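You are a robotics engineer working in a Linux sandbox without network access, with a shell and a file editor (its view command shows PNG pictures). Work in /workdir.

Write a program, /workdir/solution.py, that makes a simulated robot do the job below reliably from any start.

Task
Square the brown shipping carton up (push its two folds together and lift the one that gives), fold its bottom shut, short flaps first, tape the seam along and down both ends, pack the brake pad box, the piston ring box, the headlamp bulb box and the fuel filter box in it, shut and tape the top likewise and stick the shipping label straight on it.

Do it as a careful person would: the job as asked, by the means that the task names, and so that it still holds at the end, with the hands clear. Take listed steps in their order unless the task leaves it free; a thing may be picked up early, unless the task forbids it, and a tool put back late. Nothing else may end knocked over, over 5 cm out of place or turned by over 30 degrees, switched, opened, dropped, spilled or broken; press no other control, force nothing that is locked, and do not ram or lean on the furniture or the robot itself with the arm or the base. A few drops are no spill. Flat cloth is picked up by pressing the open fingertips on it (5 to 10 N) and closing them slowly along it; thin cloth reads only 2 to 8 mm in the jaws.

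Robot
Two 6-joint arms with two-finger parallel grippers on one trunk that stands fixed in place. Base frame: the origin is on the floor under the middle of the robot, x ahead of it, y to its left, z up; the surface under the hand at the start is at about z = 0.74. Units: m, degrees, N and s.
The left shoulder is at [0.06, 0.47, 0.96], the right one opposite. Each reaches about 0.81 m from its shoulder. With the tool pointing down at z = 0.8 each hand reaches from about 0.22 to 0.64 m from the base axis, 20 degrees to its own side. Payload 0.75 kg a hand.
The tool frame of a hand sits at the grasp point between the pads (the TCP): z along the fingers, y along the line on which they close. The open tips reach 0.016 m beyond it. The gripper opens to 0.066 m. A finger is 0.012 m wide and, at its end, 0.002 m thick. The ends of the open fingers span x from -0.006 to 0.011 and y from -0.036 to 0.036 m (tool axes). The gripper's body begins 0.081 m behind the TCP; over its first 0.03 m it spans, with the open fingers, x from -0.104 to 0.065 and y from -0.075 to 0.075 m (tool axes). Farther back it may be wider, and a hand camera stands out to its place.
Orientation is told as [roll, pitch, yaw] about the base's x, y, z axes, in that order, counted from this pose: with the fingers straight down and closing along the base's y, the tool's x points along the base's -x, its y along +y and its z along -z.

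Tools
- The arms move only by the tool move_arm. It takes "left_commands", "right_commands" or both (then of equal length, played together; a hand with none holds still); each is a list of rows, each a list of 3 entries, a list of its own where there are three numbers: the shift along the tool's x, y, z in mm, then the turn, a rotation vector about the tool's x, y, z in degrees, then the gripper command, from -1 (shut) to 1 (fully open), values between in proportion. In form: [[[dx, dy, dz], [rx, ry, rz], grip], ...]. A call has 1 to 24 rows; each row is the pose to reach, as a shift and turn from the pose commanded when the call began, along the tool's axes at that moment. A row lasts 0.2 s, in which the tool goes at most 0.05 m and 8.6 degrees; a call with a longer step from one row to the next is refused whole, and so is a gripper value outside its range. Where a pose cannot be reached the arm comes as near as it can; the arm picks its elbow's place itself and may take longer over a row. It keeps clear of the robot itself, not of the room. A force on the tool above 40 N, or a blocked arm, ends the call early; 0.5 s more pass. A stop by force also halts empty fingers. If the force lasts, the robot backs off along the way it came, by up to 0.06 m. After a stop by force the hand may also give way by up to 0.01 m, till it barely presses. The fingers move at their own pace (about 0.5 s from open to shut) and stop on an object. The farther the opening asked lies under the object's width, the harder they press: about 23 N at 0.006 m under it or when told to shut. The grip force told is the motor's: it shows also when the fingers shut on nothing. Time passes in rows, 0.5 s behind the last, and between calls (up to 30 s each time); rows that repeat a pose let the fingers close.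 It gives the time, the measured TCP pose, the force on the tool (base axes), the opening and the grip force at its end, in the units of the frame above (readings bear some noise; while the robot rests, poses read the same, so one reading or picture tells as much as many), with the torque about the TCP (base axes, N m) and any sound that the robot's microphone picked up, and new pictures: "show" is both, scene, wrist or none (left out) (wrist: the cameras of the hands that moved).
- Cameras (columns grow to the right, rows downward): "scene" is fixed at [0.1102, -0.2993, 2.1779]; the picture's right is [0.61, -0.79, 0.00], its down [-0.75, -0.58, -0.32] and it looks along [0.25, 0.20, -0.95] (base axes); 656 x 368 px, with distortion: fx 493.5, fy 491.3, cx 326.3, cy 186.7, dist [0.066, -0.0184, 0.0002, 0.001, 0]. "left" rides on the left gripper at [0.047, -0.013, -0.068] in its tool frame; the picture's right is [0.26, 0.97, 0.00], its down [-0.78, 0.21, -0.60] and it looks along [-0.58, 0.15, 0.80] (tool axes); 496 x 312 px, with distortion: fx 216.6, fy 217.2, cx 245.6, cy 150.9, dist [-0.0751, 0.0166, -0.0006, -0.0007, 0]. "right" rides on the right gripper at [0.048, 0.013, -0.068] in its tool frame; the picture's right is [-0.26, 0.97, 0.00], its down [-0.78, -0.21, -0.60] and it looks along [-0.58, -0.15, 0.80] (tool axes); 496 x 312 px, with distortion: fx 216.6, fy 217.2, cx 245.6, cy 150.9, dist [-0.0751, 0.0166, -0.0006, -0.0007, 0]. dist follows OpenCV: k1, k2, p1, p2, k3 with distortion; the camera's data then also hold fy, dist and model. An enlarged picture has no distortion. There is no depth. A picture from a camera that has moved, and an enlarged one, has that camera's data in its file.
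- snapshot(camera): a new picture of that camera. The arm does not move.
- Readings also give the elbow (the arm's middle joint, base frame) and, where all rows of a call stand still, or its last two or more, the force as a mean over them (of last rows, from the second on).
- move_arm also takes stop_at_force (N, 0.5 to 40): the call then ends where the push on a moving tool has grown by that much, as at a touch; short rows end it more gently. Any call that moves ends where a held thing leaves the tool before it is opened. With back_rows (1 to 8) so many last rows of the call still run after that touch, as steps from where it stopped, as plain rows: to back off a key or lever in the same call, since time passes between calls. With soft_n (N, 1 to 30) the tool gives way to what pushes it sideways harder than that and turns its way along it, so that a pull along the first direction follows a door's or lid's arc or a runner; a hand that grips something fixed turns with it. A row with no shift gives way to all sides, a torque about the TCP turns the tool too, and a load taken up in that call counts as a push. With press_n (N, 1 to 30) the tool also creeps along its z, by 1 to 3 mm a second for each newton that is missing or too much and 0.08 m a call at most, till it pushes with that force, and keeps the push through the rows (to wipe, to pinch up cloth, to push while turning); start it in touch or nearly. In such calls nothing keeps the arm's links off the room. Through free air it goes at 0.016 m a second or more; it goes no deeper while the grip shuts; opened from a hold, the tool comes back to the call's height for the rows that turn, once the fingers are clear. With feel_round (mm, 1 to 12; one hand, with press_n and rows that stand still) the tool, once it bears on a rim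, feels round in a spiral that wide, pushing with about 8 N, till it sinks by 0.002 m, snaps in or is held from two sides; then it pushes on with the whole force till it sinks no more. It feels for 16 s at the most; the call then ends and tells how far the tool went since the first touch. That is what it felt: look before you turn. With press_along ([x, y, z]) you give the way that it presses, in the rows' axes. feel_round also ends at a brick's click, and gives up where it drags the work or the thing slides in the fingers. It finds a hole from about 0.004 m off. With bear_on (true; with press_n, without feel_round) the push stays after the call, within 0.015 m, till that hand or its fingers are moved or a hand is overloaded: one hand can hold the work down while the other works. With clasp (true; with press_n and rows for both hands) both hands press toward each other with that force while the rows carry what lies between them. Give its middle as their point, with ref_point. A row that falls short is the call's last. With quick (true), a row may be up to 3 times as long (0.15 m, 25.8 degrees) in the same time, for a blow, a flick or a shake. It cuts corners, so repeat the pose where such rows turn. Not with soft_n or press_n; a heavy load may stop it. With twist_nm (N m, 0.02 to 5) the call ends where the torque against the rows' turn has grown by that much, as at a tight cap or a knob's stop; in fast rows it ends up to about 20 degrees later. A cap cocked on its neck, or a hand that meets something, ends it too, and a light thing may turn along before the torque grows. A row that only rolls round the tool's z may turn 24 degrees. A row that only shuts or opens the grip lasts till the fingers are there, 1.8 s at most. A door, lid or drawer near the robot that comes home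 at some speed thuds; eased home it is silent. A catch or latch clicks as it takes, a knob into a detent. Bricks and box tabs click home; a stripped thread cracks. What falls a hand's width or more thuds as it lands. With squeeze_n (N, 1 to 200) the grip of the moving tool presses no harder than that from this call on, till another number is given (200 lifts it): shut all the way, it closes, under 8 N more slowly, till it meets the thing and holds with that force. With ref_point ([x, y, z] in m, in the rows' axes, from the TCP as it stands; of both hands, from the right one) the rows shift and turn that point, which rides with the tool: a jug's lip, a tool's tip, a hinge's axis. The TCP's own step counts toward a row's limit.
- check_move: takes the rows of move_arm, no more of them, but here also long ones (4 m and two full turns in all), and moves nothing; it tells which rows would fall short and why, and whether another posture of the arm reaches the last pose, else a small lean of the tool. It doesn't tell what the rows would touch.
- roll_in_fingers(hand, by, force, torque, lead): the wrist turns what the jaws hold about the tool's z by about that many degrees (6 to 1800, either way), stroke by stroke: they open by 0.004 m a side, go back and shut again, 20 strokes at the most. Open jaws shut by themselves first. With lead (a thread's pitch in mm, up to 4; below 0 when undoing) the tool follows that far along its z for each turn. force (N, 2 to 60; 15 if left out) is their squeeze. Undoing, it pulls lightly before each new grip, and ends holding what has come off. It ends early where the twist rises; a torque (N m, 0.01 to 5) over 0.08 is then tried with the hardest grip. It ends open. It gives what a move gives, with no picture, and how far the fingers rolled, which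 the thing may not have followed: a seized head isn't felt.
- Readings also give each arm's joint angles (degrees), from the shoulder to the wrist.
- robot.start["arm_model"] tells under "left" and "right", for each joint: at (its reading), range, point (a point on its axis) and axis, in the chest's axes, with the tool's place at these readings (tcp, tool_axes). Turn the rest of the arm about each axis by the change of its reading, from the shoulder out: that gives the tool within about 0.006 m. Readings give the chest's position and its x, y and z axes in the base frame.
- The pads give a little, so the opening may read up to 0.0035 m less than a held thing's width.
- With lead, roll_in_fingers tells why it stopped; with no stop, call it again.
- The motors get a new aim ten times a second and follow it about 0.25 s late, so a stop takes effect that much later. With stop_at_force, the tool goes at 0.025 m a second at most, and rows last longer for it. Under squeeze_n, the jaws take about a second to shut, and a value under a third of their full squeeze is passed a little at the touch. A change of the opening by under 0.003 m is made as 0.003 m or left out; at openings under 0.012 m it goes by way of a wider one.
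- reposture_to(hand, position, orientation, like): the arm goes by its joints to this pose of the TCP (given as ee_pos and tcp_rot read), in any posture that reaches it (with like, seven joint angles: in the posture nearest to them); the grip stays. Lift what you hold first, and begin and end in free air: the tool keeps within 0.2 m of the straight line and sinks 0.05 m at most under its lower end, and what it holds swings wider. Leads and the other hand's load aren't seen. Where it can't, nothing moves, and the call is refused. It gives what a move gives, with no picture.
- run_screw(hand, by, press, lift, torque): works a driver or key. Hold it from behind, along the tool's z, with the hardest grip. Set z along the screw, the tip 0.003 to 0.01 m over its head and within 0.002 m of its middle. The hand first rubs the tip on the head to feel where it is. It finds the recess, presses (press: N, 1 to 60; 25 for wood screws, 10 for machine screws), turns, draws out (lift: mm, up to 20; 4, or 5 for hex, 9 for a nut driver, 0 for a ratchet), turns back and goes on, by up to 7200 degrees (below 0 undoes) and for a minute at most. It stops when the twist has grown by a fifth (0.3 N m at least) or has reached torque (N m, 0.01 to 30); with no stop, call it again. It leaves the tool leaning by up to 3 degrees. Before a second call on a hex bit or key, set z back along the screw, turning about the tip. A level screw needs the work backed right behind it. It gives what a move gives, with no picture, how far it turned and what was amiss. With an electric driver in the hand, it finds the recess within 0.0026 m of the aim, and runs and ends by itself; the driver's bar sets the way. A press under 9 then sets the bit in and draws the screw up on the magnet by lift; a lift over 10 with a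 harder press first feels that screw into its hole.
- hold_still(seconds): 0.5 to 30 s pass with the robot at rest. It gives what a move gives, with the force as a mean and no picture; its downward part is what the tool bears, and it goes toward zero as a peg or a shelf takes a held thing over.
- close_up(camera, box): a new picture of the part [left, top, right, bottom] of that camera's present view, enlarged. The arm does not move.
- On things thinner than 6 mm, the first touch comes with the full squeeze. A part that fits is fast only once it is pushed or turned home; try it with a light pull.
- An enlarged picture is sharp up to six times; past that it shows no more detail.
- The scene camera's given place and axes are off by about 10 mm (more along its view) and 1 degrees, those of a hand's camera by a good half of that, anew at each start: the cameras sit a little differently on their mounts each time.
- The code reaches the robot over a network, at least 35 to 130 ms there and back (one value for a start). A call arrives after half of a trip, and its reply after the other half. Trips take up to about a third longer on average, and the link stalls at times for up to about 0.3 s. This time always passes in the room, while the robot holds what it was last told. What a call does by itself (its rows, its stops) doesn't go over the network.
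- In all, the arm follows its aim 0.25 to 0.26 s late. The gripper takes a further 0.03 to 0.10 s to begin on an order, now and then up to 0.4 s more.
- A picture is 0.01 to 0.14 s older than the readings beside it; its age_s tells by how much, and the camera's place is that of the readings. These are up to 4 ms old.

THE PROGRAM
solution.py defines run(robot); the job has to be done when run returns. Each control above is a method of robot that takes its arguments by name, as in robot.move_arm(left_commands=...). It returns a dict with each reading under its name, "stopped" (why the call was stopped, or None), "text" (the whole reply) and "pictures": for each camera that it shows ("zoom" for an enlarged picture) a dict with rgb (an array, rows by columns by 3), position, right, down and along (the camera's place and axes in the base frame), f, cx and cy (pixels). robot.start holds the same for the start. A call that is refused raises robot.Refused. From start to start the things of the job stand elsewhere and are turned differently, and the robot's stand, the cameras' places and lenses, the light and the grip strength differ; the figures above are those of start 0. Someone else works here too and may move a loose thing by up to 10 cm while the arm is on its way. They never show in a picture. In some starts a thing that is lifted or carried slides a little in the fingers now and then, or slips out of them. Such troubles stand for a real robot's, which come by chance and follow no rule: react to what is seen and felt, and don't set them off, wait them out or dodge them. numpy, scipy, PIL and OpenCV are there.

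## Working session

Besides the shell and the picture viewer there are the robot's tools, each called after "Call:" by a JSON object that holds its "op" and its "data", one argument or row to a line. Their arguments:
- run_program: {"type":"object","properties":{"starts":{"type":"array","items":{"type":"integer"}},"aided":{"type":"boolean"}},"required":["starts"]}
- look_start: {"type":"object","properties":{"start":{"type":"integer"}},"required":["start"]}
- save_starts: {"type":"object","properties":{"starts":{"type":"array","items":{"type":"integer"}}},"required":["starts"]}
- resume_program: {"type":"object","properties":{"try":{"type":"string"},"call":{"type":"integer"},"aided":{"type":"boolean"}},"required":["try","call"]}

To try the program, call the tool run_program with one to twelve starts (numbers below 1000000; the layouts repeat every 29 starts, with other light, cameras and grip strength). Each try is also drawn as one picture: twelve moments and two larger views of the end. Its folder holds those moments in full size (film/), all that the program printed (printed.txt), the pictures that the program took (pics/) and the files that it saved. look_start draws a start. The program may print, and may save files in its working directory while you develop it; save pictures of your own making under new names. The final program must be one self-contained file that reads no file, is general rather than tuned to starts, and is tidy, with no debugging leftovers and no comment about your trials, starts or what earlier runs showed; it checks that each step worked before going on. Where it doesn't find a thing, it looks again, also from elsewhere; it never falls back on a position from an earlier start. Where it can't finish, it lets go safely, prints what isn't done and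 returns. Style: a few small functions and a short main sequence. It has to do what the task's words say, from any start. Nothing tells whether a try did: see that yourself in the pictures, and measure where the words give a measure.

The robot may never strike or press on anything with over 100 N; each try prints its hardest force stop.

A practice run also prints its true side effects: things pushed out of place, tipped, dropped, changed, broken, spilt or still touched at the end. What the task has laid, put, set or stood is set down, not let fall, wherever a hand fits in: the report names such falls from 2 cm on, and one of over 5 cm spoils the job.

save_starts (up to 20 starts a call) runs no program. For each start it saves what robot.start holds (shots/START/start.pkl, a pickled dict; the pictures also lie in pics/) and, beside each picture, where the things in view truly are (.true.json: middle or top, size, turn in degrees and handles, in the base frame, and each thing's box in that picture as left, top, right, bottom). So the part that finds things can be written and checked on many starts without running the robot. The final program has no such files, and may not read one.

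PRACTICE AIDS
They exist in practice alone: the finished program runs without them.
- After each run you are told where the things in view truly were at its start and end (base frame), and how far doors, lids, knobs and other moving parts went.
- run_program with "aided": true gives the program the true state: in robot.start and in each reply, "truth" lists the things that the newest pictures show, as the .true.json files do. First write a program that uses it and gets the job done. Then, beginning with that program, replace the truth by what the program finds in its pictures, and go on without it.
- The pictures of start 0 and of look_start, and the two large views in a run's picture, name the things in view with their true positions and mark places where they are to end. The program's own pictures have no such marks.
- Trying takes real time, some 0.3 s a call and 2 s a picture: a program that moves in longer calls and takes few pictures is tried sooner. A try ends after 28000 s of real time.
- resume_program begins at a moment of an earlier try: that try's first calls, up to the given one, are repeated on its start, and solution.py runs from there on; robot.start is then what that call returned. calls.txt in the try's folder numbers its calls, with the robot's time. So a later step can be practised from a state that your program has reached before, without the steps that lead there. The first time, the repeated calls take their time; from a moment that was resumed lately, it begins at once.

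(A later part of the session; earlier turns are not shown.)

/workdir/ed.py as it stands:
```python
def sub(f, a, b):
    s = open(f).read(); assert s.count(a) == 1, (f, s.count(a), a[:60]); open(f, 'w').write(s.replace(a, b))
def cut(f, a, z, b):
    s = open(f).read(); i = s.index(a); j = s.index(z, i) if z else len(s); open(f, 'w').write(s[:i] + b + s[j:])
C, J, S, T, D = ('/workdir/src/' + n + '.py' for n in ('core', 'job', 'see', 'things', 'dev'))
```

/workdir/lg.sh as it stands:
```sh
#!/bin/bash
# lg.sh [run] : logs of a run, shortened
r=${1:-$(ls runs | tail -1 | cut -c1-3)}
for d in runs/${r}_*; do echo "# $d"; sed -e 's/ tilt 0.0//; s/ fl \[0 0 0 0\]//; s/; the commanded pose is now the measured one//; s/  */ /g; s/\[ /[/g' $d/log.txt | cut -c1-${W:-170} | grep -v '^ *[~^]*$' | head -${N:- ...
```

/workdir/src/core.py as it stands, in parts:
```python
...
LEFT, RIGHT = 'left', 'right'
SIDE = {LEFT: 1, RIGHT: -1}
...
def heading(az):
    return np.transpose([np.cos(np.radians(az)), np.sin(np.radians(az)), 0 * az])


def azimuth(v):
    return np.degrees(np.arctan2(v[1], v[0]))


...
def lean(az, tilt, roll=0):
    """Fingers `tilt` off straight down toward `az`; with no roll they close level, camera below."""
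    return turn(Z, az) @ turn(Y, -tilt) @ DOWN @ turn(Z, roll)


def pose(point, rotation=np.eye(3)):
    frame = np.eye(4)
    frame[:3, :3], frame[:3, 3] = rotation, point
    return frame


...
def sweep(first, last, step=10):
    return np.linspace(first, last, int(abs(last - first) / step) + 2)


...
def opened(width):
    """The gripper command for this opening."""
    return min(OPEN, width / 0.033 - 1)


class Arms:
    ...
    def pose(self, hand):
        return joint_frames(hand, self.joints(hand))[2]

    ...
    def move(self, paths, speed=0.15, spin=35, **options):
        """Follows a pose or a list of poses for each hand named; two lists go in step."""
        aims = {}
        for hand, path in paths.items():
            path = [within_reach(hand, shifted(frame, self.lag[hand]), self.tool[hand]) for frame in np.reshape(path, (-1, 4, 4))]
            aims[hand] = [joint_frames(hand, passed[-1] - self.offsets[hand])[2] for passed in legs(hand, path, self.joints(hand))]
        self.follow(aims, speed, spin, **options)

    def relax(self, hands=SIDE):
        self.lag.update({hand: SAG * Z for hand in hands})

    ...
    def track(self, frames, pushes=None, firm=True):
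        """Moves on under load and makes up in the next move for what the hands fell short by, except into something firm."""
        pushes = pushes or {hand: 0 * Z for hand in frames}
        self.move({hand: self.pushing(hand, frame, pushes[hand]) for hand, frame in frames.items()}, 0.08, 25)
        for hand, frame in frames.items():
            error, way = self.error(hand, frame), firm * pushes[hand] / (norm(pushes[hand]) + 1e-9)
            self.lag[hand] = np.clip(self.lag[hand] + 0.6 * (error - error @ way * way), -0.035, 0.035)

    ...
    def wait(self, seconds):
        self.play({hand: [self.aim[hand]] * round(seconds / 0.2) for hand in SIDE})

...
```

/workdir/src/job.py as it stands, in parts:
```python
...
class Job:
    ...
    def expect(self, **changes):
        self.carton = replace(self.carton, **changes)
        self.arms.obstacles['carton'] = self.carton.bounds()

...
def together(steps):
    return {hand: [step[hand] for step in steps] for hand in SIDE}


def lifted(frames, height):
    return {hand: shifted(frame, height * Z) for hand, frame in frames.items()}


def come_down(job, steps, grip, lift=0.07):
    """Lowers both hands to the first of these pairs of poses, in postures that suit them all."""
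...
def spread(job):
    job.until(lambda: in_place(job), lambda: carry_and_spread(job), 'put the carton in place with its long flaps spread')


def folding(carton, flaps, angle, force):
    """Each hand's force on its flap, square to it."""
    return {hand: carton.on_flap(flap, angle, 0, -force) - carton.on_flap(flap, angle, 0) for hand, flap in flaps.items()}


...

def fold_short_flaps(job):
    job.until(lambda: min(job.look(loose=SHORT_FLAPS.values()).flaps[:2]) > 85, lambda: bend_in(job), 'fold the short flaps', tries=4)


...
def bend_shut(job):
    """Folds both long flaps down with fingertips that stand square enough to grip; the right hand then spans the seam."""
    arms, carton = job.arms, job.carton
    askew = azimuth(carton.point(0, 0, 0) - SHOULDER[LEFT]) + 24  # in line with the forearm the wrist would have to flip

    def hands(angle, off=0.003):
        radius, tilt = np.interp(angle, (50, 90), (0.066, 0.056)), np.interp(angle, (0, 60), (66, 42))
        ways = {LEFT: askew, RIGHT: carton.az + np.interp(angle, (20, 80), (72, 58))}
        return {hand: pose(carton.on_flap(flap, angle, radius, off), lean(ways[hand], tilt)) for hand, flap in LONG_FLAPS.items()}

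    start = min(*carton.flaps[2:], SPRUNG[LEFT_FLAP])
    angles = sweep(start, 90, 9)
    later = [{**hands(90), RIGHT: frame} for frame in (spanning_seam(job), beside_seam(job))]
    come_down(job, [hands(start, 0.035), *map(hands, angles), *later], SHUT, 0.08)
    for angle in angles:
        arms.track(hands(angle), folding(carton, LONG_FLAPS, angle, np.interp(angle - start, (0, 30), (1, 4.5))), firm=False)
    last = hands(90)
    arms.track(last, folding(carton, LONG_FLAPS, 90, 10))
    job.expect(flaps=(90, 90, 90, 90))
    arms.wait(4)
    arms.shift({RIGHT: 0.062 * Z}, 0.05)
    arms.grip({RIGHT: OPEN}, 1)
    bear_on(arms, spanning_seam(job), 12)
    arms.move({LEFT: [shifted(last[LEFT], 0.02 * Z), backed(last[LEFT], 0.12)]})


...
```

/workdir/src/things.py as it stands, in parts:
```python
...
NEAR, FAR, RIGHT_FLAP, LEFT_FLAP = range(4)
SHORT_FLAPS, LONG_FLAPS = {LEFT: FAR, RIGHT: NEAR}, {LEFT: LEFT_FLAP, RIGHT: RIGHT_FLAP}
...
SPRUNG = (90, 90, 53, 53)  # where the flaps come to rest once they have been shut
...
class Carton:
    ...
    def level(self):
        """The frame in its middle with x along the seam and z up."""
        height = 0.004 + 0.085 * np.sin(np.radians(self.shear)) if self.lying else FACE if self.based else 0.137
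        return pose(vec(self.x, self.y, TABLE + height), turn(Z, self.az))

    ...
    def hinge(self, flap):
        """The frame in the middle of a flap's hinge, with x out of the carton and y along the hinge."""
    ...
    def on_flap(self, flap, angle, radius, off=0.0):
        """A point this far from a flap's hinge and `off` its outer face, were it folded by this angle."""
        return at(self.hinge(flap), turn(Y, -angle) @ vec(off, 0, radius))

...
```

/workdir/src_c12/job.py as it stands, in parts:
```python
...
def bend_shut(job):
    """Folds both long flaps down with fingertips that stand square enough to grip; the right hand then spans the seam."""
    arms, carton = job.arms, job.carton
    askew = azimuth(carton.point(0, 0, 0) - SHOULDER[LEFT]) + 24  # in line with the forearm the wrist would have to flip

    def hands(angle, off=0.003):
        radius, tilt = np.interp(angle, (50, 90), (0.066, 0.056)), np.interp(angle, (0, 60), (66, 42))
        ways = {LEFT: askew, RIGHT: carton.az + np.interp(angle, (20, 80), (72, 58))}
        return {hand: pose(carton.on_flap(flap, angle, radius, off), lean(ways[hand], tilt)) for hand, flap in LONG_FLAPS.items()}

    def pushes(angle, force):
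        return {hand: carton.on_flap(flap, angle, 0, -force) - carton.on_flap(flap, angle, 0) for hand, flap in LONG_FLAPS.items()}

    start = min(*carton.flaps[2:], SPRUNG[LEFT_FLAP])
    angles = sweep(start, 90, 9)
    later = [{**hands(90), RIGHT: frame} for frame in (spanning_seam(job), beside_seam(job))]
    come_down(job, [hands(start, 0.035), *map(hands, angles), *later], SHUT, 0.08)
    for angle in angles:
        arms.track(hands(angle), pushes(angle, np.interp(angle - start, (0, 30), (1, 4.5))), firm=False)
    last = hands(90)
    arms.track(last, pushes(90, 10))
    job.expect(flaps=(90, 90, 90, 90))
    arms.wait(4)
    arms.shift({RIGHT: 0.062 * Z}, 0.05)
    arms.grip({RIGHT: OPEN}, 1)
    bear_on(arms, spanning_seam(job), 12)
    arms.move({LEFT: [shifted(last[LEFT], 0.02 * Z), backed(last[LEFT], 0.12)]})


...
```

Call:
{"op": "resume_program", "data": {
  "try": "139_start44",
  "call": 167,
  "aided": true
}}

```text
start 44: the program ran to its end; ended at 713 s after 298 calls; force stops 12, the hardest at 52 N; side effects: none; picture: runs/144_start44/film.png
truly, at the start (base frame, m): brake pad box middle [0.449, -0.461, 0.764], turned -91.0 degrees; brown shipping carton inside top [0.301, -0.066, 0.828], turned -87.0 degrees; piston ring box middle [0.349, -0.467, 0.76], turned -84.0 degrees; headlamp bulb box middle [0.458, -0.611, 0.769], turned -86.0 degrees; fuel filter box middle [0.358, -0.617, 0.768], turned -89.0 degrees; shipping label middle [0.468, 0.368, 0.824], turned -87.0 degrees; brown shipping carton left wall middle [0.344, -0.029, 0.749], turned to 2.0 degrees (shut 90.0, open 0.0); brown shipping carton left top flap middle [0.434, -0.025, 0.749], turned to 0.0 degrees (shut 90.0, open 0.0); brown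 shipping carton left bottom flap middle [0.254, -0.033, 0.749], turned to 0.0 degrees (shut 90.0, open 0.0); brown shipping carton front top flap middle [0.439, -0.06, 0.742], turned to 0.0 degrees (shut 90.0, open 0.0); brown shipping carton front bottom flap middle [0.252, -0.069, 0.742], turned to 0.0 degrees (shut 90.0, open 0.0); brown shipping carton right bottom flap middle [0.266, -0.273, 0.745], turned to -0.0 degrees (shut 90.0, open 0.0); brown shipping carton back bottom flap middle [0.26, -0.238, 0.752], turned to 0.0 degrees (shut 90.0, open 0.0); red tape gun middle [0.415, 0.218, 0.778], turned 3.0 degrees; brown shipping carton back wall middle [0.354, -0.234, 0.752], turned to 178.0 degrees (shut 90.0, open 0.0); spares board middle [0.404, -0.549, 0.75], turned -177.0 degrees
truly, at the end (base frame, m): brown shipping carton middle [0.283, -0.029, 0.876], turned -153.0 degrees; brake pad box middle [0.449, -0.461, 0.764], turned -91.0 degrees; brown shipping carton inside top [0.322, -0.106, 0.921], turned -153.0 degrees; piston ring box middle [0.349, -0.467, 0.76], turned -84.0 degrees; headlamp bulb box middle [0.458, -0.611, 0.769], turned -86.0 degrees; fuel filter box middle [0.358, -0.617, 0.768], turned -89.0 degrees; shipping label middle [0.468, 0.368, 0.824], turned -87.0 degrees; brown shipping carton back bottom flap middle [0.362, -0.204, 0.966], turned to -24.9 degrees (shut 90.0, open 0.0); brown shipping carton right bottom flap middle [0.245, -0.146, 0.941], turned to 65.5 degrees (shut 90.0, open 0.0); brown shipping carton left bottom flap middle [0.427, -0.054, 0.966], turned to 1.5 degrees (shut 90.0, open 0.0); brown shipping carton back wall middle [0.354, -0.187, 0.876], turned to 92.5 degrees (shut 90.0, open 0.0); brown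 shipping carton front bottom flap middle [0.275, -0.012, 0.966], turned to -25.5 degrees (shut 90.0, open 0.0); brown shipping carton right wall middle [0.21, -0.163, 0.876], turned to 87.5 degrees (shut 90.0, open 0.0)
truly, parts that move: brown shipping carton left wall turns from 90 (shut) to 0 (open) degrees: 2 at the start, 2 to 94.8 on the way, 87.5 at the end; brown shipping carton left top flap turns from 90 (shut) to 0 (open) degrees: 0 at the start, 0 to 0 on the way, 0 at the end; brown shipping carton left bottom flap turns from 90 (shut) to 0 (open) degrees: 0 at the start, -5.9 to 37.6 on the way, 1.5 at the end; brown shipping carton front top flap turns from 90 (shut) to 0 (open) degrees: 0 at the start, -5.8 to 3.6 on the way, -1.3 at the end; brown shipping carton front bottom flap turns from 90 (shut) to 0 (open) degrees: 0 at the start, -46.9 to 0 on the way, -25.5 at the end; brown shipping carton right bottom flap turns from 90 (shut) to 0 (open) degrees: -0 at the start, -0.9 to 124.1 on the way, 65.5 at the end; brown shipping carton back bottom flap turns from 90 (shut) to 0 (open) degrees: 0 at the start, -46.6 to 0 on the way, -24.9 at the end; brown shipping carton back wall turns from 90 (shut) to 0 (open) degrees: 178 at the start, 85.2 to 178 on the way, 92.5 at the end
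```

```bash
cd /workdir; N=26 ./lg.sh 143 | tail -n +5 | sed 's/ -2[0-9] -2[0-9]\]//'; N=26 ./lg.sh 144 | tail -n +5 | sed 's/ -2[0-9] -2[0-9]\]//'
```

```text
 183 reached L [117 14 150] F[-2 6 -5] g42 R [-118 13 152] F[5 1 3] g42 
 187 reached L [116 13 103] F[2 -8 3] g42 R [-120 13 108] F[2 0 2] g42 
 189 L [103 12 100] F[0 -5 0] g42 R [-109 13 111] F[-7 -1 -2] g42 (0.415,0.059) az 50 sh 91 fl [-1 0 
 191 L [98 12 101] F[3 -4 -2] g43 R [-96 14 110] F[-12 -1 0] g43 (0.415,0.060) az 50 sh 91 fl [11 6 
 193 L [92 12 102] F[7 -4 -1] g43 R [-84 15 106] F[-12 -1 0] g43 (0.415,0.060) az 49 sh 91 fl [25 13 
 195 L [84 11 98] F[9 -12 3] g43 R [-72 14 101] F[-4 1 4] g43 (0.413,0.058) az 49 sh 90 fl [38 25 
 197 L [74 11 93] F[9 -14 5] g43 R [-62 14 94] F[-3 0 5] g43 (0.413,0.057) az 49 sh 90 fl [51 42 
 199 L [65 11 85] F[9 -12 4] g43 R [-56 13 85] F[-4 1 4] g43 (0.413,0.057) az 49 sh 89 fl [63 56 
 201 L [51 13 76] F[4 -13 4] g36 R [-50 13 71] F[-7 0 3] g37 (0.410,0.055) az 50 sh 89 fl [77 73 
 203 L [49 13 67] F[1 -10 5] g30 R [-49 12 59] F[-7 0 4] g30 (0.410,0.055) az 50 sh 89 fl [87 82 
 205 L [49 14 55] F[0 -2 4] g24 R [-48 12 50] F[-4 1 3] g23 (0.410,0.054) az 50 sh 89 fl [95 93 
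 207 L [52 13 45] F[-2 -1 5] g24 R [-49 12 39] F[1 1 6] g24 (0.412,0.055) az 49 sh 88 fl [105 102 
 209 L [65 13 26] F[-3 -1 4] g24 R [-55 12 21] F[-7 -1 2] g24 (0.411,0.055) az 49 sh 88 fl [121 125 
 211 L [75 12 12] F[-1 -3 4] g24 R [-60 12 11] F[-6 -2 2] g24 (0.412,0.055) az 49 sh 88 fl [130 144 
 213 L [77 11 2] F[-3 -7 8] g24 R [-69 13 2] F[-6 -2 0] g23 (0.412,0.055) az 50 sh 88 fl [140 150 
 215 L [79 11 -2] F[-6 -8 10] g23 R [-77 13 -2] F[7 0 3] g23 (0.413,0.057) az 49 sh 88 tilt 0.9 z 0.878 fl [150 153 
 217 L [78 11 -2] F[-7 -9 12] g23 R [-79 13 -7] F[13 0 7] g23 (0.412,0.056) az 50 sh 88 fl [152 153 
 219 (0.412,0.056) az 49 sh 88 fl [152 153 
 221 L [57 11 176] F[-2 11 -5] g24 R [-50 9 175] F[-11 -1 -5] g24 (0.411,0.058) az 50 sh 88 fl [90 91 
 225 (0.407,0.060) az 50 sh 88 fl [90 96 m 60 
== end call 225 t 447.4
 183 reached L [119 9 152] F[1 -5 3] g42 R [-115 6 150] F[3 2 2] g42 
 186 reached L [120 9 108] F[-2 13 -4] g42 R [-115 5 109] F[1 1 3] g42 
 188 L [106 7 108] F[1 -7 2] g42 R [-104 5 106] F[-6 -3 -2] g42 (0.340,-0.041) az 37 sh 92 fl [-1 2 
 190 L [102 6 100] F[5 -13 4] g43 R [-93 6 105] F[-10 -2 -1] g43 (0.340,-0.040) az 37 sh 93 fl [10 6 
 192 L [96 6 99] F[9 -12 2] g44 R [-82 7 103] F[-11 -3 -1] g44 (0.339,-0.040) az 37 sh 92 fl [22 12 
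 194 L [97 6 101] F[4 8 -4] g44 R [-57 7 101] F[-7 0 2] g44 (0.327,-0.046) az 37 sh 92 fl [45 13 
 196 L [97 7 100] F[7 0 4] g44 R [-36 4 97] F[-3 0 4] g43 (0.320,-0.052) az 36 sh 88 fl [58 14 
 198 L [83 7 95] F[5 -3 7] g43 R [-30 3 87] F[-2 1 5] g43 (0.320,-0.053) az 36 sh 87 fl [68 35 
 200 L [84 7 93] F[6 -5 23] g39 R [-26 3 73] F[0 -1 5] g36 (0.321,-0.055) az 36 sh 87 fl [78 38 
 NOTE 201 stopped in row 2 (left hand): the force on the tool passed its limit at 40 N (the readings are from after the stop)
 202 L [93 7 92] F[1 8 0] g40 R [-23 4 64] F[-3 0 0] g30 (0.320,-0.058) az 36 sh 87 fl [84 28 
 NOTE 203 stopped in row 12 (left hand): the force on the tool passed its limit at 40 N (the readings are from after the stop)
 204 L [98 6 97] F[1 3 4] g31 (0.320,-0.059) az 36 sh 87 fl [84 22 
Trouble in trying to fold the short flaps: stopped in row 12 (left hand): the force on the tool passed its limit at 40 N (the readings are from after the stop)
 NOTE 205 stopped in row 2 (left hand): the held thing left the tool
 206 L [101 6 110] F[-1 7 -2] g30 (0.319,-0.058) az 37 sh 87 fl [84 15 
 208 L [115 10 201] F[2 -12 4] g30 
 210 L [116 9 236] F[3 -14 6] g30 
 212 L [116 9 239] F[3 -12 5] g30 R [-47 4 251] F[-6 -4 -4] g30 (0.320,-0.058) az 37 sh 87 fl [49 15 
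 218 (0.321,-0.056) az 38 sh 86 fl [51 14 m 52 
 223 L [90 160 502] F[-1 6 -10] g46 R [-100 -260 395] F[2 1 3] g47 (0.319,-0.058) az 37 sh 87 fl [49 15 
 228 reached L [7 111 151] F[0 -2 4] g46 R [-1 -112 151] F[1 -1 3] g47 (0.320,-0.058) az 37 sh 87 fl [49 15 
 231 reached L [6 112 105] F[1 0 2] g46 R [-2 -111 106] F[2 0 2] g47 
```

```bash
cd /workdir && python3 - <<'EOF'
from ed import *
cut(J, 'def folding(carton, flaps, angle, force):', 'def fold_short_flaps(', '''def folding(carton, flap, angle, force):
    """A force square to a flap."""
    return carton.on_flap(flap, angle, 0, -force) - carton.on_flap(flap, angle, 0)


def bend_in(job):
    """Straddles both short flaps and bends them so far that they spring back to level.

    Two upright flaps pushed at once shove the light carton along, so at first the left hand only backs its flap, low down.
    """
    spread(job)
    arms, carton = job.arms, job.carton
    near, far = carton.flaps[:2]
    midway = max(62, near + 8, far + 8)

    def width(angle):
        return np.interp(angle, (62, 95), (0.042, 0.024))

    def straddling(hand, angle):
        flap, state = SHORT_FLAPS[hand], replace(carton, shear=np.interp(angle, (5, 60), (carton.shear, 90)))
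        radius = np.interp(angle - far, (8, 24), (0.04, 0.06)) if hand == LEFT else 0.059
        rotation = lean(azimuth(-state.hinge(flap)[:3, 0]), np.interp(angle, (20, 60, 110, 150), (18, 26, 22, 6)), -90 * SIDE[hand])
        return pose(state.on_flap(flap, angle, radius, 0.002) + 0.008 * heading(state.az + 90), rotation) @ pose(-SIDE[hand] * width(angle) / 2 * Y)

    def hands(angles):
        return {hand: straddling(hand, angle) for hand, angle in zip(SIDE, angles)}

    steps = [(far - 16, near - 14), *product([far + 8], sweep(near + 4, midway, 14)), *product(sweep(far + 8, midway, 14)[1:], [midway]),
             *((angle, angle) for angle in (*sweep(midway, 156, 16)[1:], 156))]
    come_down(job, [*map(hands, steps)], opened(width(min(steps[0]))))
    for angles in steps[1:]:
        pushes = {}
        for (hand, flap), angle in zip(SHORT_FLAPS.items(), angles):
            arms.grips[hand] = opened(width(angle))
            pushes[hand] = folding(carton, flap, angle, np.interp(angle - carton.flaps[flap], (-4, 12), (0, 4.5)))
        arms.track(hands(angles), pushes, firm=False)
    arms.wait(3.5)
    arms.relax()
    arms.move(together([*(hands((angle, angle)) for angle in sweep(150, 95, 20)), lifted(hands((95, 95)), 0.12)]), 0.1)
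    job.expect(flaps=(90, 90, *carton.flaps[2:]))


''')
sub(J, """    start = min(*carton.flaps[2:], SPRUNG[LEFT_FLAP])
""", """    def pushes(angle, force):
        return {hand: folding(carton, flap, angle, force) for hand, flap in LONG_FLAPS.items()}

    start = min(*carton.flaps[2:], SPRUNG[LEFT_FLAP])
""")
sub(J, "folding(carton, LONG_FLAPS, angle, np.interp(angle - start, (0, 30), (1, 4.5)))", "pushes(angle, np.interp(angle - start, (0, 30), (1, 4.5)))")
sub(J, "folding(carton, LONG_FLAPS, 90, 10)", "pushes(90, 10)")
EOF
./b.py -r 139:34:1,139:56:1,139:28:4,139:44:4,139:25:5 -v square_up,fold_short_flaps,lay_tape -s
```

```text
resume 139_start34 call 69
resume 139_start56 call 62
resume 139_start28 call 167
resume 139_start44 call 167
resume 139_start25 call 171
```

Call:
{"op": "resume_program", "data": {
  "try": "139_start44",
  "call": 167,
  "aided": true
}}

```text
start 44: the program ran to its end; ended at 709 s after 306 calls; force stops 8, the hardest at 48 N; side effects: spares carton right is still touched; picture: runs/145_start44/film.png
truly, at the start (base frame, m): brake pad box middle [0.449, -0.461, 0.764], turned -91.0 degrees; brown shipping carton inside top [0.301, -0.066, 0.828], turned -87.0 degrees; piston ring box middle [0.349, -0.467, 0.76], turned -84.0 degrees; headlamp bulb box middle [0.458, -0.611, 0.769], turned -86.0 degrees; fuel filter box middle [0.358, -0.617, 0.768], turned -89.0 degrees; shipping label middle [0.468, 0.368, 0.824], turned -87.0 degrees; brown shipping carton left wall middle [0.344, -0.029, 0.749], turned to 2.0 degrees (shut 90.0, open 0.0); brown shipping carton left top flap middle [0.434, -0.025, 0.749], turned to 0.0 degrees (shut 90.0, open 0.0); brown shipping carton left bottom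 flap middle [0.254, -0.033, 0.749], turned to 0.0 degrees (shut 90.0, open 0.0); brown shipping carton front top flap middle [0.439, -0.06, 0.742], turned to 0.0 degrees (shut 90.0, open 0.0); brown shipping carton front bottom flap middle [0.252, -0.069, 0.742], turned to 0.0 degrees (shut 90.0, open 0.0); brown shipping carton right bottom flap middle [0.266, -0.273, 0.745], turned to -0.0 degrees (shut 90.0, open 0.0); brown shipping carton back bottom flap middle [0.26, -0.238, 0.752], turned to 0.0 degrees (shut 90.0, open 0.0); red tape gun middle [0.415, 0.218, 0.778], turned 3.0 degrees; brown shipping carton back wall middle [0.354, -0.234, 0.752], turned to 178.0 degrees (shut 90.0, open 0.0); spares board middle [0.404, -0.549, 0.75], turned -177.0 degrees
truly, at the end (base frame, m): brown shipping carton middle [0.285, -0.02, 0.876], turned -155.0 degrees; brake pad box middle [0.449, -0.461, 0.764], turned -91.0 degrees; brown shipping carton inside top [0.322, -0.098, 0.921], turned -155.0 degrees; piston ring box middle [0.349, -0.467, 0.76], turned -84.0 degrees; headlamp bulb box middle [0.458, -0.611, 0.769], turned -86.0 degrees; fuel filter box middle [0.358, -0.617, 0.768], turned -89.0 degrees; shipping label middle [0.468, 0.368, 0.824], turned -87.0 degrees; brown shipping carton back bottom flap middle [0.315, -0.208, 0.966], turned to -25.0 degrees (shut 90.0, open 0.0); brown shipping carton left bottom flap middle [0.411, -0.054, 0.966], turned to -5.4 degrees (shut 90.0, open 0.0); brown shipping carton right bottom flap middle [0.214, -0.153, 0.956], turned to 40.8 degrees (shut 90.0, open 0.0); brown shipping carton back wall middle [0.308, -0.192, 0.876], turned to 108.1 degrees (shut 90.0, open 0.0); brown shipping carton front bottom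 flap middle [0.277, -0.003, 0.966], turned to -25.5 degrees (shut 90.0, open 0.0); brown shipping carton left wall middle [0.407, -0.055, 0.876], turned to 71.9 degrees (shut 90.0, open 0.0); brown shipping carton right wall middle [0.186, -0.157, 0.876], turned to 71.9 degrees (shut 90.0, open 0.0); brown shipping carton back top flap middle [0.307, -0.19, 0.783], turned to 2.0 degrees (shut 90.0, open 0.0)
truly, parts that move: brown shipping carton left wall turns from 90 (shut) to 0 (open) degrees: 2 at the start, 2 to 104.5 on the way, 71.9 at the end; brown shipping carton left top flap turns from 90 (shut) to 0 (open) degrees: 0 at the start, 0 to 0 on the way, 0 at the end; brown shipping carton left bottom flap turns from 90 (shut) to 0 (open) degrees: 0 at the start, -19.7 to 9.8 on the way, -5.4 at the end; brown shipping carton front top flap turns from 90 (shut) to 0 (open) degrees: 0 at the start, -2.3 to 2.3 on the way, -1.2 at the end; brown shipping carton front bottom flap turns from 90 (shut) to 0 (open) degrees: 0 at the start, -46.9 to 0 on the way, -25.5 at the end; brown shipping carton right bottom flap turns from 90 (shut) to 0 (open) degrees: -0 at the start, -0.9 to 76.6 on the way, 40.8 at the end; brown shipping carton back bottom flap turns from 90 (shut) to 0 (open) degrees: 0 at the start, -45.8 to 0 on the way, -25 at the end; brown shipping carton back wall turns from 90 (shut) to 0 (open) degrees: 178 at the start, 75.5 to 178 on the way, 108.1 at the end
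```

Call:
{"op": "resume_program", "data": {
  "try": "139_start34",
  "call": 69,
  "aided": true
}}

```text
start 34: the program ran to its end; ended at 292 s after 91 calls; force stops 0; side effects: none; picture: runs/146_start34/film.png
truly, at the start (base frame, m): brake pad box middle [0.373, -0.493, 0.764], turned 89.0 degrees; brown shipping carton inside top [0.421, 0.065, 0.828], turned -85.0 degrees; piston ring box middle [0.473, -0.488, 0.76], turned 96.0 degrees; headlamp bulb box middle [0.365, -0.343, 0.769], turned 94.0 degrees; fuel filter box middle [0.465, -0.338, 0.768], turned 91.0 degrees; shipping label middle [0.499, 0.465, 0.824], turned -87.0 degrees; brown shipping carton left bottom flap middle [0.373, 0.096, 0.749], turned to 0.0 degrees (shut 90.0, open 0.0); brown shipping carton front bottom flap middle [0.372, 0.061, 0.742], turned to 0.0 degrees (shut 90.0, open 0.0); brown shipping carton back bottom flap middle [0.386, -0.109, 0.752], turned to 0.0 degrees (shut 90.0, open 0.0); brown shipping carton left wall middle [0.463, 0.103, 0.749], turned to 2.0 degrees (shut 90.0, open 0.0); spares board middle [0.418, -0.406, 0.75], turned 3.0 degrees; brown shipping carton back wall middle [0.48, -0.101, 0.752], turned to 178.0 degrees (shut 90.0, open 0.0); brown shipping carton left top flap middle [0.552, 0.111, 0.749], turned to 0.0 degrees (shut 90.0, open 0.0); brown shipping carton front top flap middle [0.559, 0.076, 0.742], turned to 0.0 degrees (shut 90.0, open 0.0); red tape gun middle [0.445, 0.315, 0.778], turned 3.0 degrees; brown shipping carton back top flap middle [0.573, -0.093, 0.752], turned to 0.0 degrees (shut 90.0, open 0.0)
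truly, at the end (base frame, m): brown shipping carton middle [0.442, -0.024, 0.742], turned -87.0 degrees; brake pad box middle [0.373, -0.493, 0.764], turned 89.0 degrees; brown shipping carton inside top [0.398, -0.027, 0.828], turned -87.0 degrees; piston ring box middle [0.473, -0.488, 0.76], turned 96.0 degrees; headlamp bulb box middle [0.365, -0.344, 0.769], turned 94.0 degrees; fuel filter box middle [0.465, -0.338, 0.768], turned 91.0 degrees; shipping label middle [0.499, 0.465, 0.824], turned -87.0 degrees; red tape gun middle [0.445, 0.315, 0.778], turned 3.0 degrees; brown shipping carton back bottom flap middle [0.349, -0.032, 0.915], turned to 0.0 degrees (shut 90.0, open 0.0); brown shipping carton left wall middle [0.435, 0.096, 0.829], turned to 89.3 degrees (shut 90.0, open 0.0); brown shipping carton left bottom flap middle [0.346, 0.091, 0.829], turned to 1.0 degrees (shut 90.0, open 0.0); brown shipping carton left top flap middle [0.525, 0.101, 0.829], turned to 0.0 degrees (shut 90.0, open 0.0); brown shipping carton right bottom flap middle [0.359, -0.152, 0.828], turned to -0.0 degrees (shut 90.0, open 0.0); tape board middle [0.443, 0.38, 0.75], turned -87.0 degrees; brown shipping carton back wall middle [0.442, -0.026, 0.915], turned to 90.7 degrees (shut 90.0, open 0.0); brown shipping carton right wall middle [0.449, -0.147, 0.829], turned to 89.3 degrees (shut 90.0, open 0.0)
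truly, parts that move: brown shipping carton left bottom flap turns from 90 (shut) to 0 (open) degrees: 0 at the start, 0 to 1 on the way, 1 at the end; brown shipping carton front bottom flap turns from 90 (shut) to 0 (open) degrees: 0 at the start, 0 to 0.1 on the way, 0.1 at the end; brown shipping carton back bottom flap turns from 90 (shut) to 0 (open) degrees: 0 at the start, 0 to 0 on the way, 0 at the end; brown shipping carton left wall turns from 90 (shut) to 0 (open) degrees: 2 at the start, 2 to 135 on the way, 89.3 at the end; brown shipping carton back wall turns from 90 (shut) to 0 (open) degrees: 178 at the start, 45 to 178 on the way, 90.7 at the end; brown shipping carton left top flap turns from 90 (shut) to 0 (open) degrees: 0 at the start, 0 to 0 on the way, 0 at the end; brown shipping carton front top flap turns from 90 (shut) to 0 (open) degrees: 0 at the start, 0 to 0.1 on the way, 0.1 at the end; brown shipping carton back top flap turns from 90 (shut) to 0 (open) degrees: 0 at the start, 0 to 0 on the way, 0 at the end
```

```bash
cd /workdir; N=28 ./lg.sh 145 | tail -n +6 | sed 's/ -2[0-9] -2[0-9]\]//'; N=200 ./lg.sh 146 | grep -A1 "reached L" | grep -v "^--" | head -24;  grep "!!\|gauge\|az 9[0-9] sh 2.* m " runs/146*/log.txt | cut -c1-120 | head -5
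```

```text
 186 reached L [117 8 93] F[-1 10 -2] g42 R [-115 6 114] F[1 0 2] g42 
 188 L [104 7 94] F[4 -4 3] g43 R [-93 6 110] F[-8 -3 -2] g43 (0.336,-0.043) az 37 sh 93 fl [8 4 
 190 L [102 7 89] F[6 -14 6] g43 R [-84 7 109] F[-11 -2 0] g44 (0.337,-0.042) az 37 sh 92 fl [18 8 
 192 R [-74 8 104] F[-10 -2 -1] g44 (0.337,-0.041) az 37 sh 93 fl [28 8 
 194 L [101 6 90] F[3 7 -5] g44 R [-72 7 104] F[-7 0 2] g44 (0.342,-0.033) az 37 sh 92 fl [32 9 
 196 L [101 6 93] F[3 9 -4] g44 R [-63 6 96] F[-4 1 5] g43 (0.343,-0.033) az 37 sh 91 tilt 1.0 z 0.878 fl [46 9 
 198 L [100 6 95] F[6 -1 -1] g44 R [-55 7 86] F[-4 0 5] g43 (0.343,-0.035) az 37 sh 91 tilt 1.5 z 0.879 fl [60 9 
 200 L [99 6 98] F[8 -4 0] g44 R [-38 5 84] F[-4 2 5] g43 (0.331,-0.047) az 38 sh 90 tilt 2.3 z 0.881 fl [70 10 
 202 L [107 7 102] F[6 -14 3] g43 R [-7 0 84] F[0 0 3] g42 (0.308,-0.064) az 37 sh 80 tilt 2.9 z 0.882 fl [64 4 
 204 L [107 7 103] F[1 -1 0] g42 (0.288,-0.074) az 36 sh 65 tilt 3.2 z 0.882 fl [35 4 
 206 L [110 6 95] F[1 -2 4] g42 R [12 0 83] F[-4 -3 -1] g42 (0.289,-0.074) az 37 sh 65 tilt 1.5 z 0.879 fl [35 2 
 208 L [118 2 69] F[-1 13 1] g32 R [18 -4 73] F[-1 -4 6] g32 (0.287,-0.074) az 38 sh 63 fl [40 -7 
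 NOTE 209 stopped in row 2 (left hand): the held thing left the tool
 210 L [120 5 51] F[-2 11 0] g25 R [19 4 56] F[1 0 2] g24 (0.287,-0.077) az 37 sh 63 fl [38 -12 
 212 
 NOTE 213 stopped in row 2 (left hand): the held thing left the tool
 214 L [126 2 50] F[0 8 0] g24 R [26 -2 50] F[3 0 3] g23 (0.286,-0.077) az 38 sh 62 fl [45 -16 
 216 R [24 -2 49] F[15 -1 17] g21 (0.286,-0.076) az 38 sh 62 fl [45 -17 
 218 L [132 -3 48] F[0 -7 34] g27 R [23 -6 38] F[18 -6 23] g18 (0.286,-0.078) az 38 sh 62 fl [50 -16 
 NOTE 219 stopped in row 3 (left hand): the force on the tool passed its limit at 46 N (the readings are from after the stop)
 220 L [128 1 49] F[-2 13 -3] g24 R [25 -7 35] F[5 2 3] g24 (0.288,-0.080) az 37 sh 63 fl [51 -10 
 NOTE 221 stopped in row 13 (left hand): the force on the tool passed its limit at 40 N (the readings are from after the stop)
 222 L [132 -2 49] F[-1 7 2] g25 R [23 -8 33] F[5 0 3] g23 (0.288,-0.081) az 37 sh 63 fl [51 -10 
Trouble in trying to fold the short flaps: stopped in row 13 (left hand): the force on the tool passed its limit at 40 N (the readings are from after the stop)
 98 reached L [222 -4 16] F[0 0 2] g0 R [-212 -5 15] F[1 -1 2] g0 (0.431,-0.011) az 95 sh 2 lying 
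 101 L [227 -1 -3] F[0 0 7] g0 R [-210 -2 4] F[0 2 16] g0 
 129 reached L [222 -5 16] F[-2 -2 2] g0 R [-213 -5 14] F[0 -1 1] g0 (0.430,-0.004) az 95 sh 2 lying 
 132 L [225 1 -2] F[-1 1 8] g0 R [-211 -1 -2] F[1 -1 7] g0 
  75 (0.477,-0.014) az 94 sh 2 lying fl [0 0 0 0] m 40 
  88 (0.435,-0.008) az 95 sh 2 lying fl [0 0 0 0] m 39 gauge [5. 2. 0.]
  120 (0.435,-0.002) az 95 sh 2 lying fl [0 0 0 0] m 39 
```

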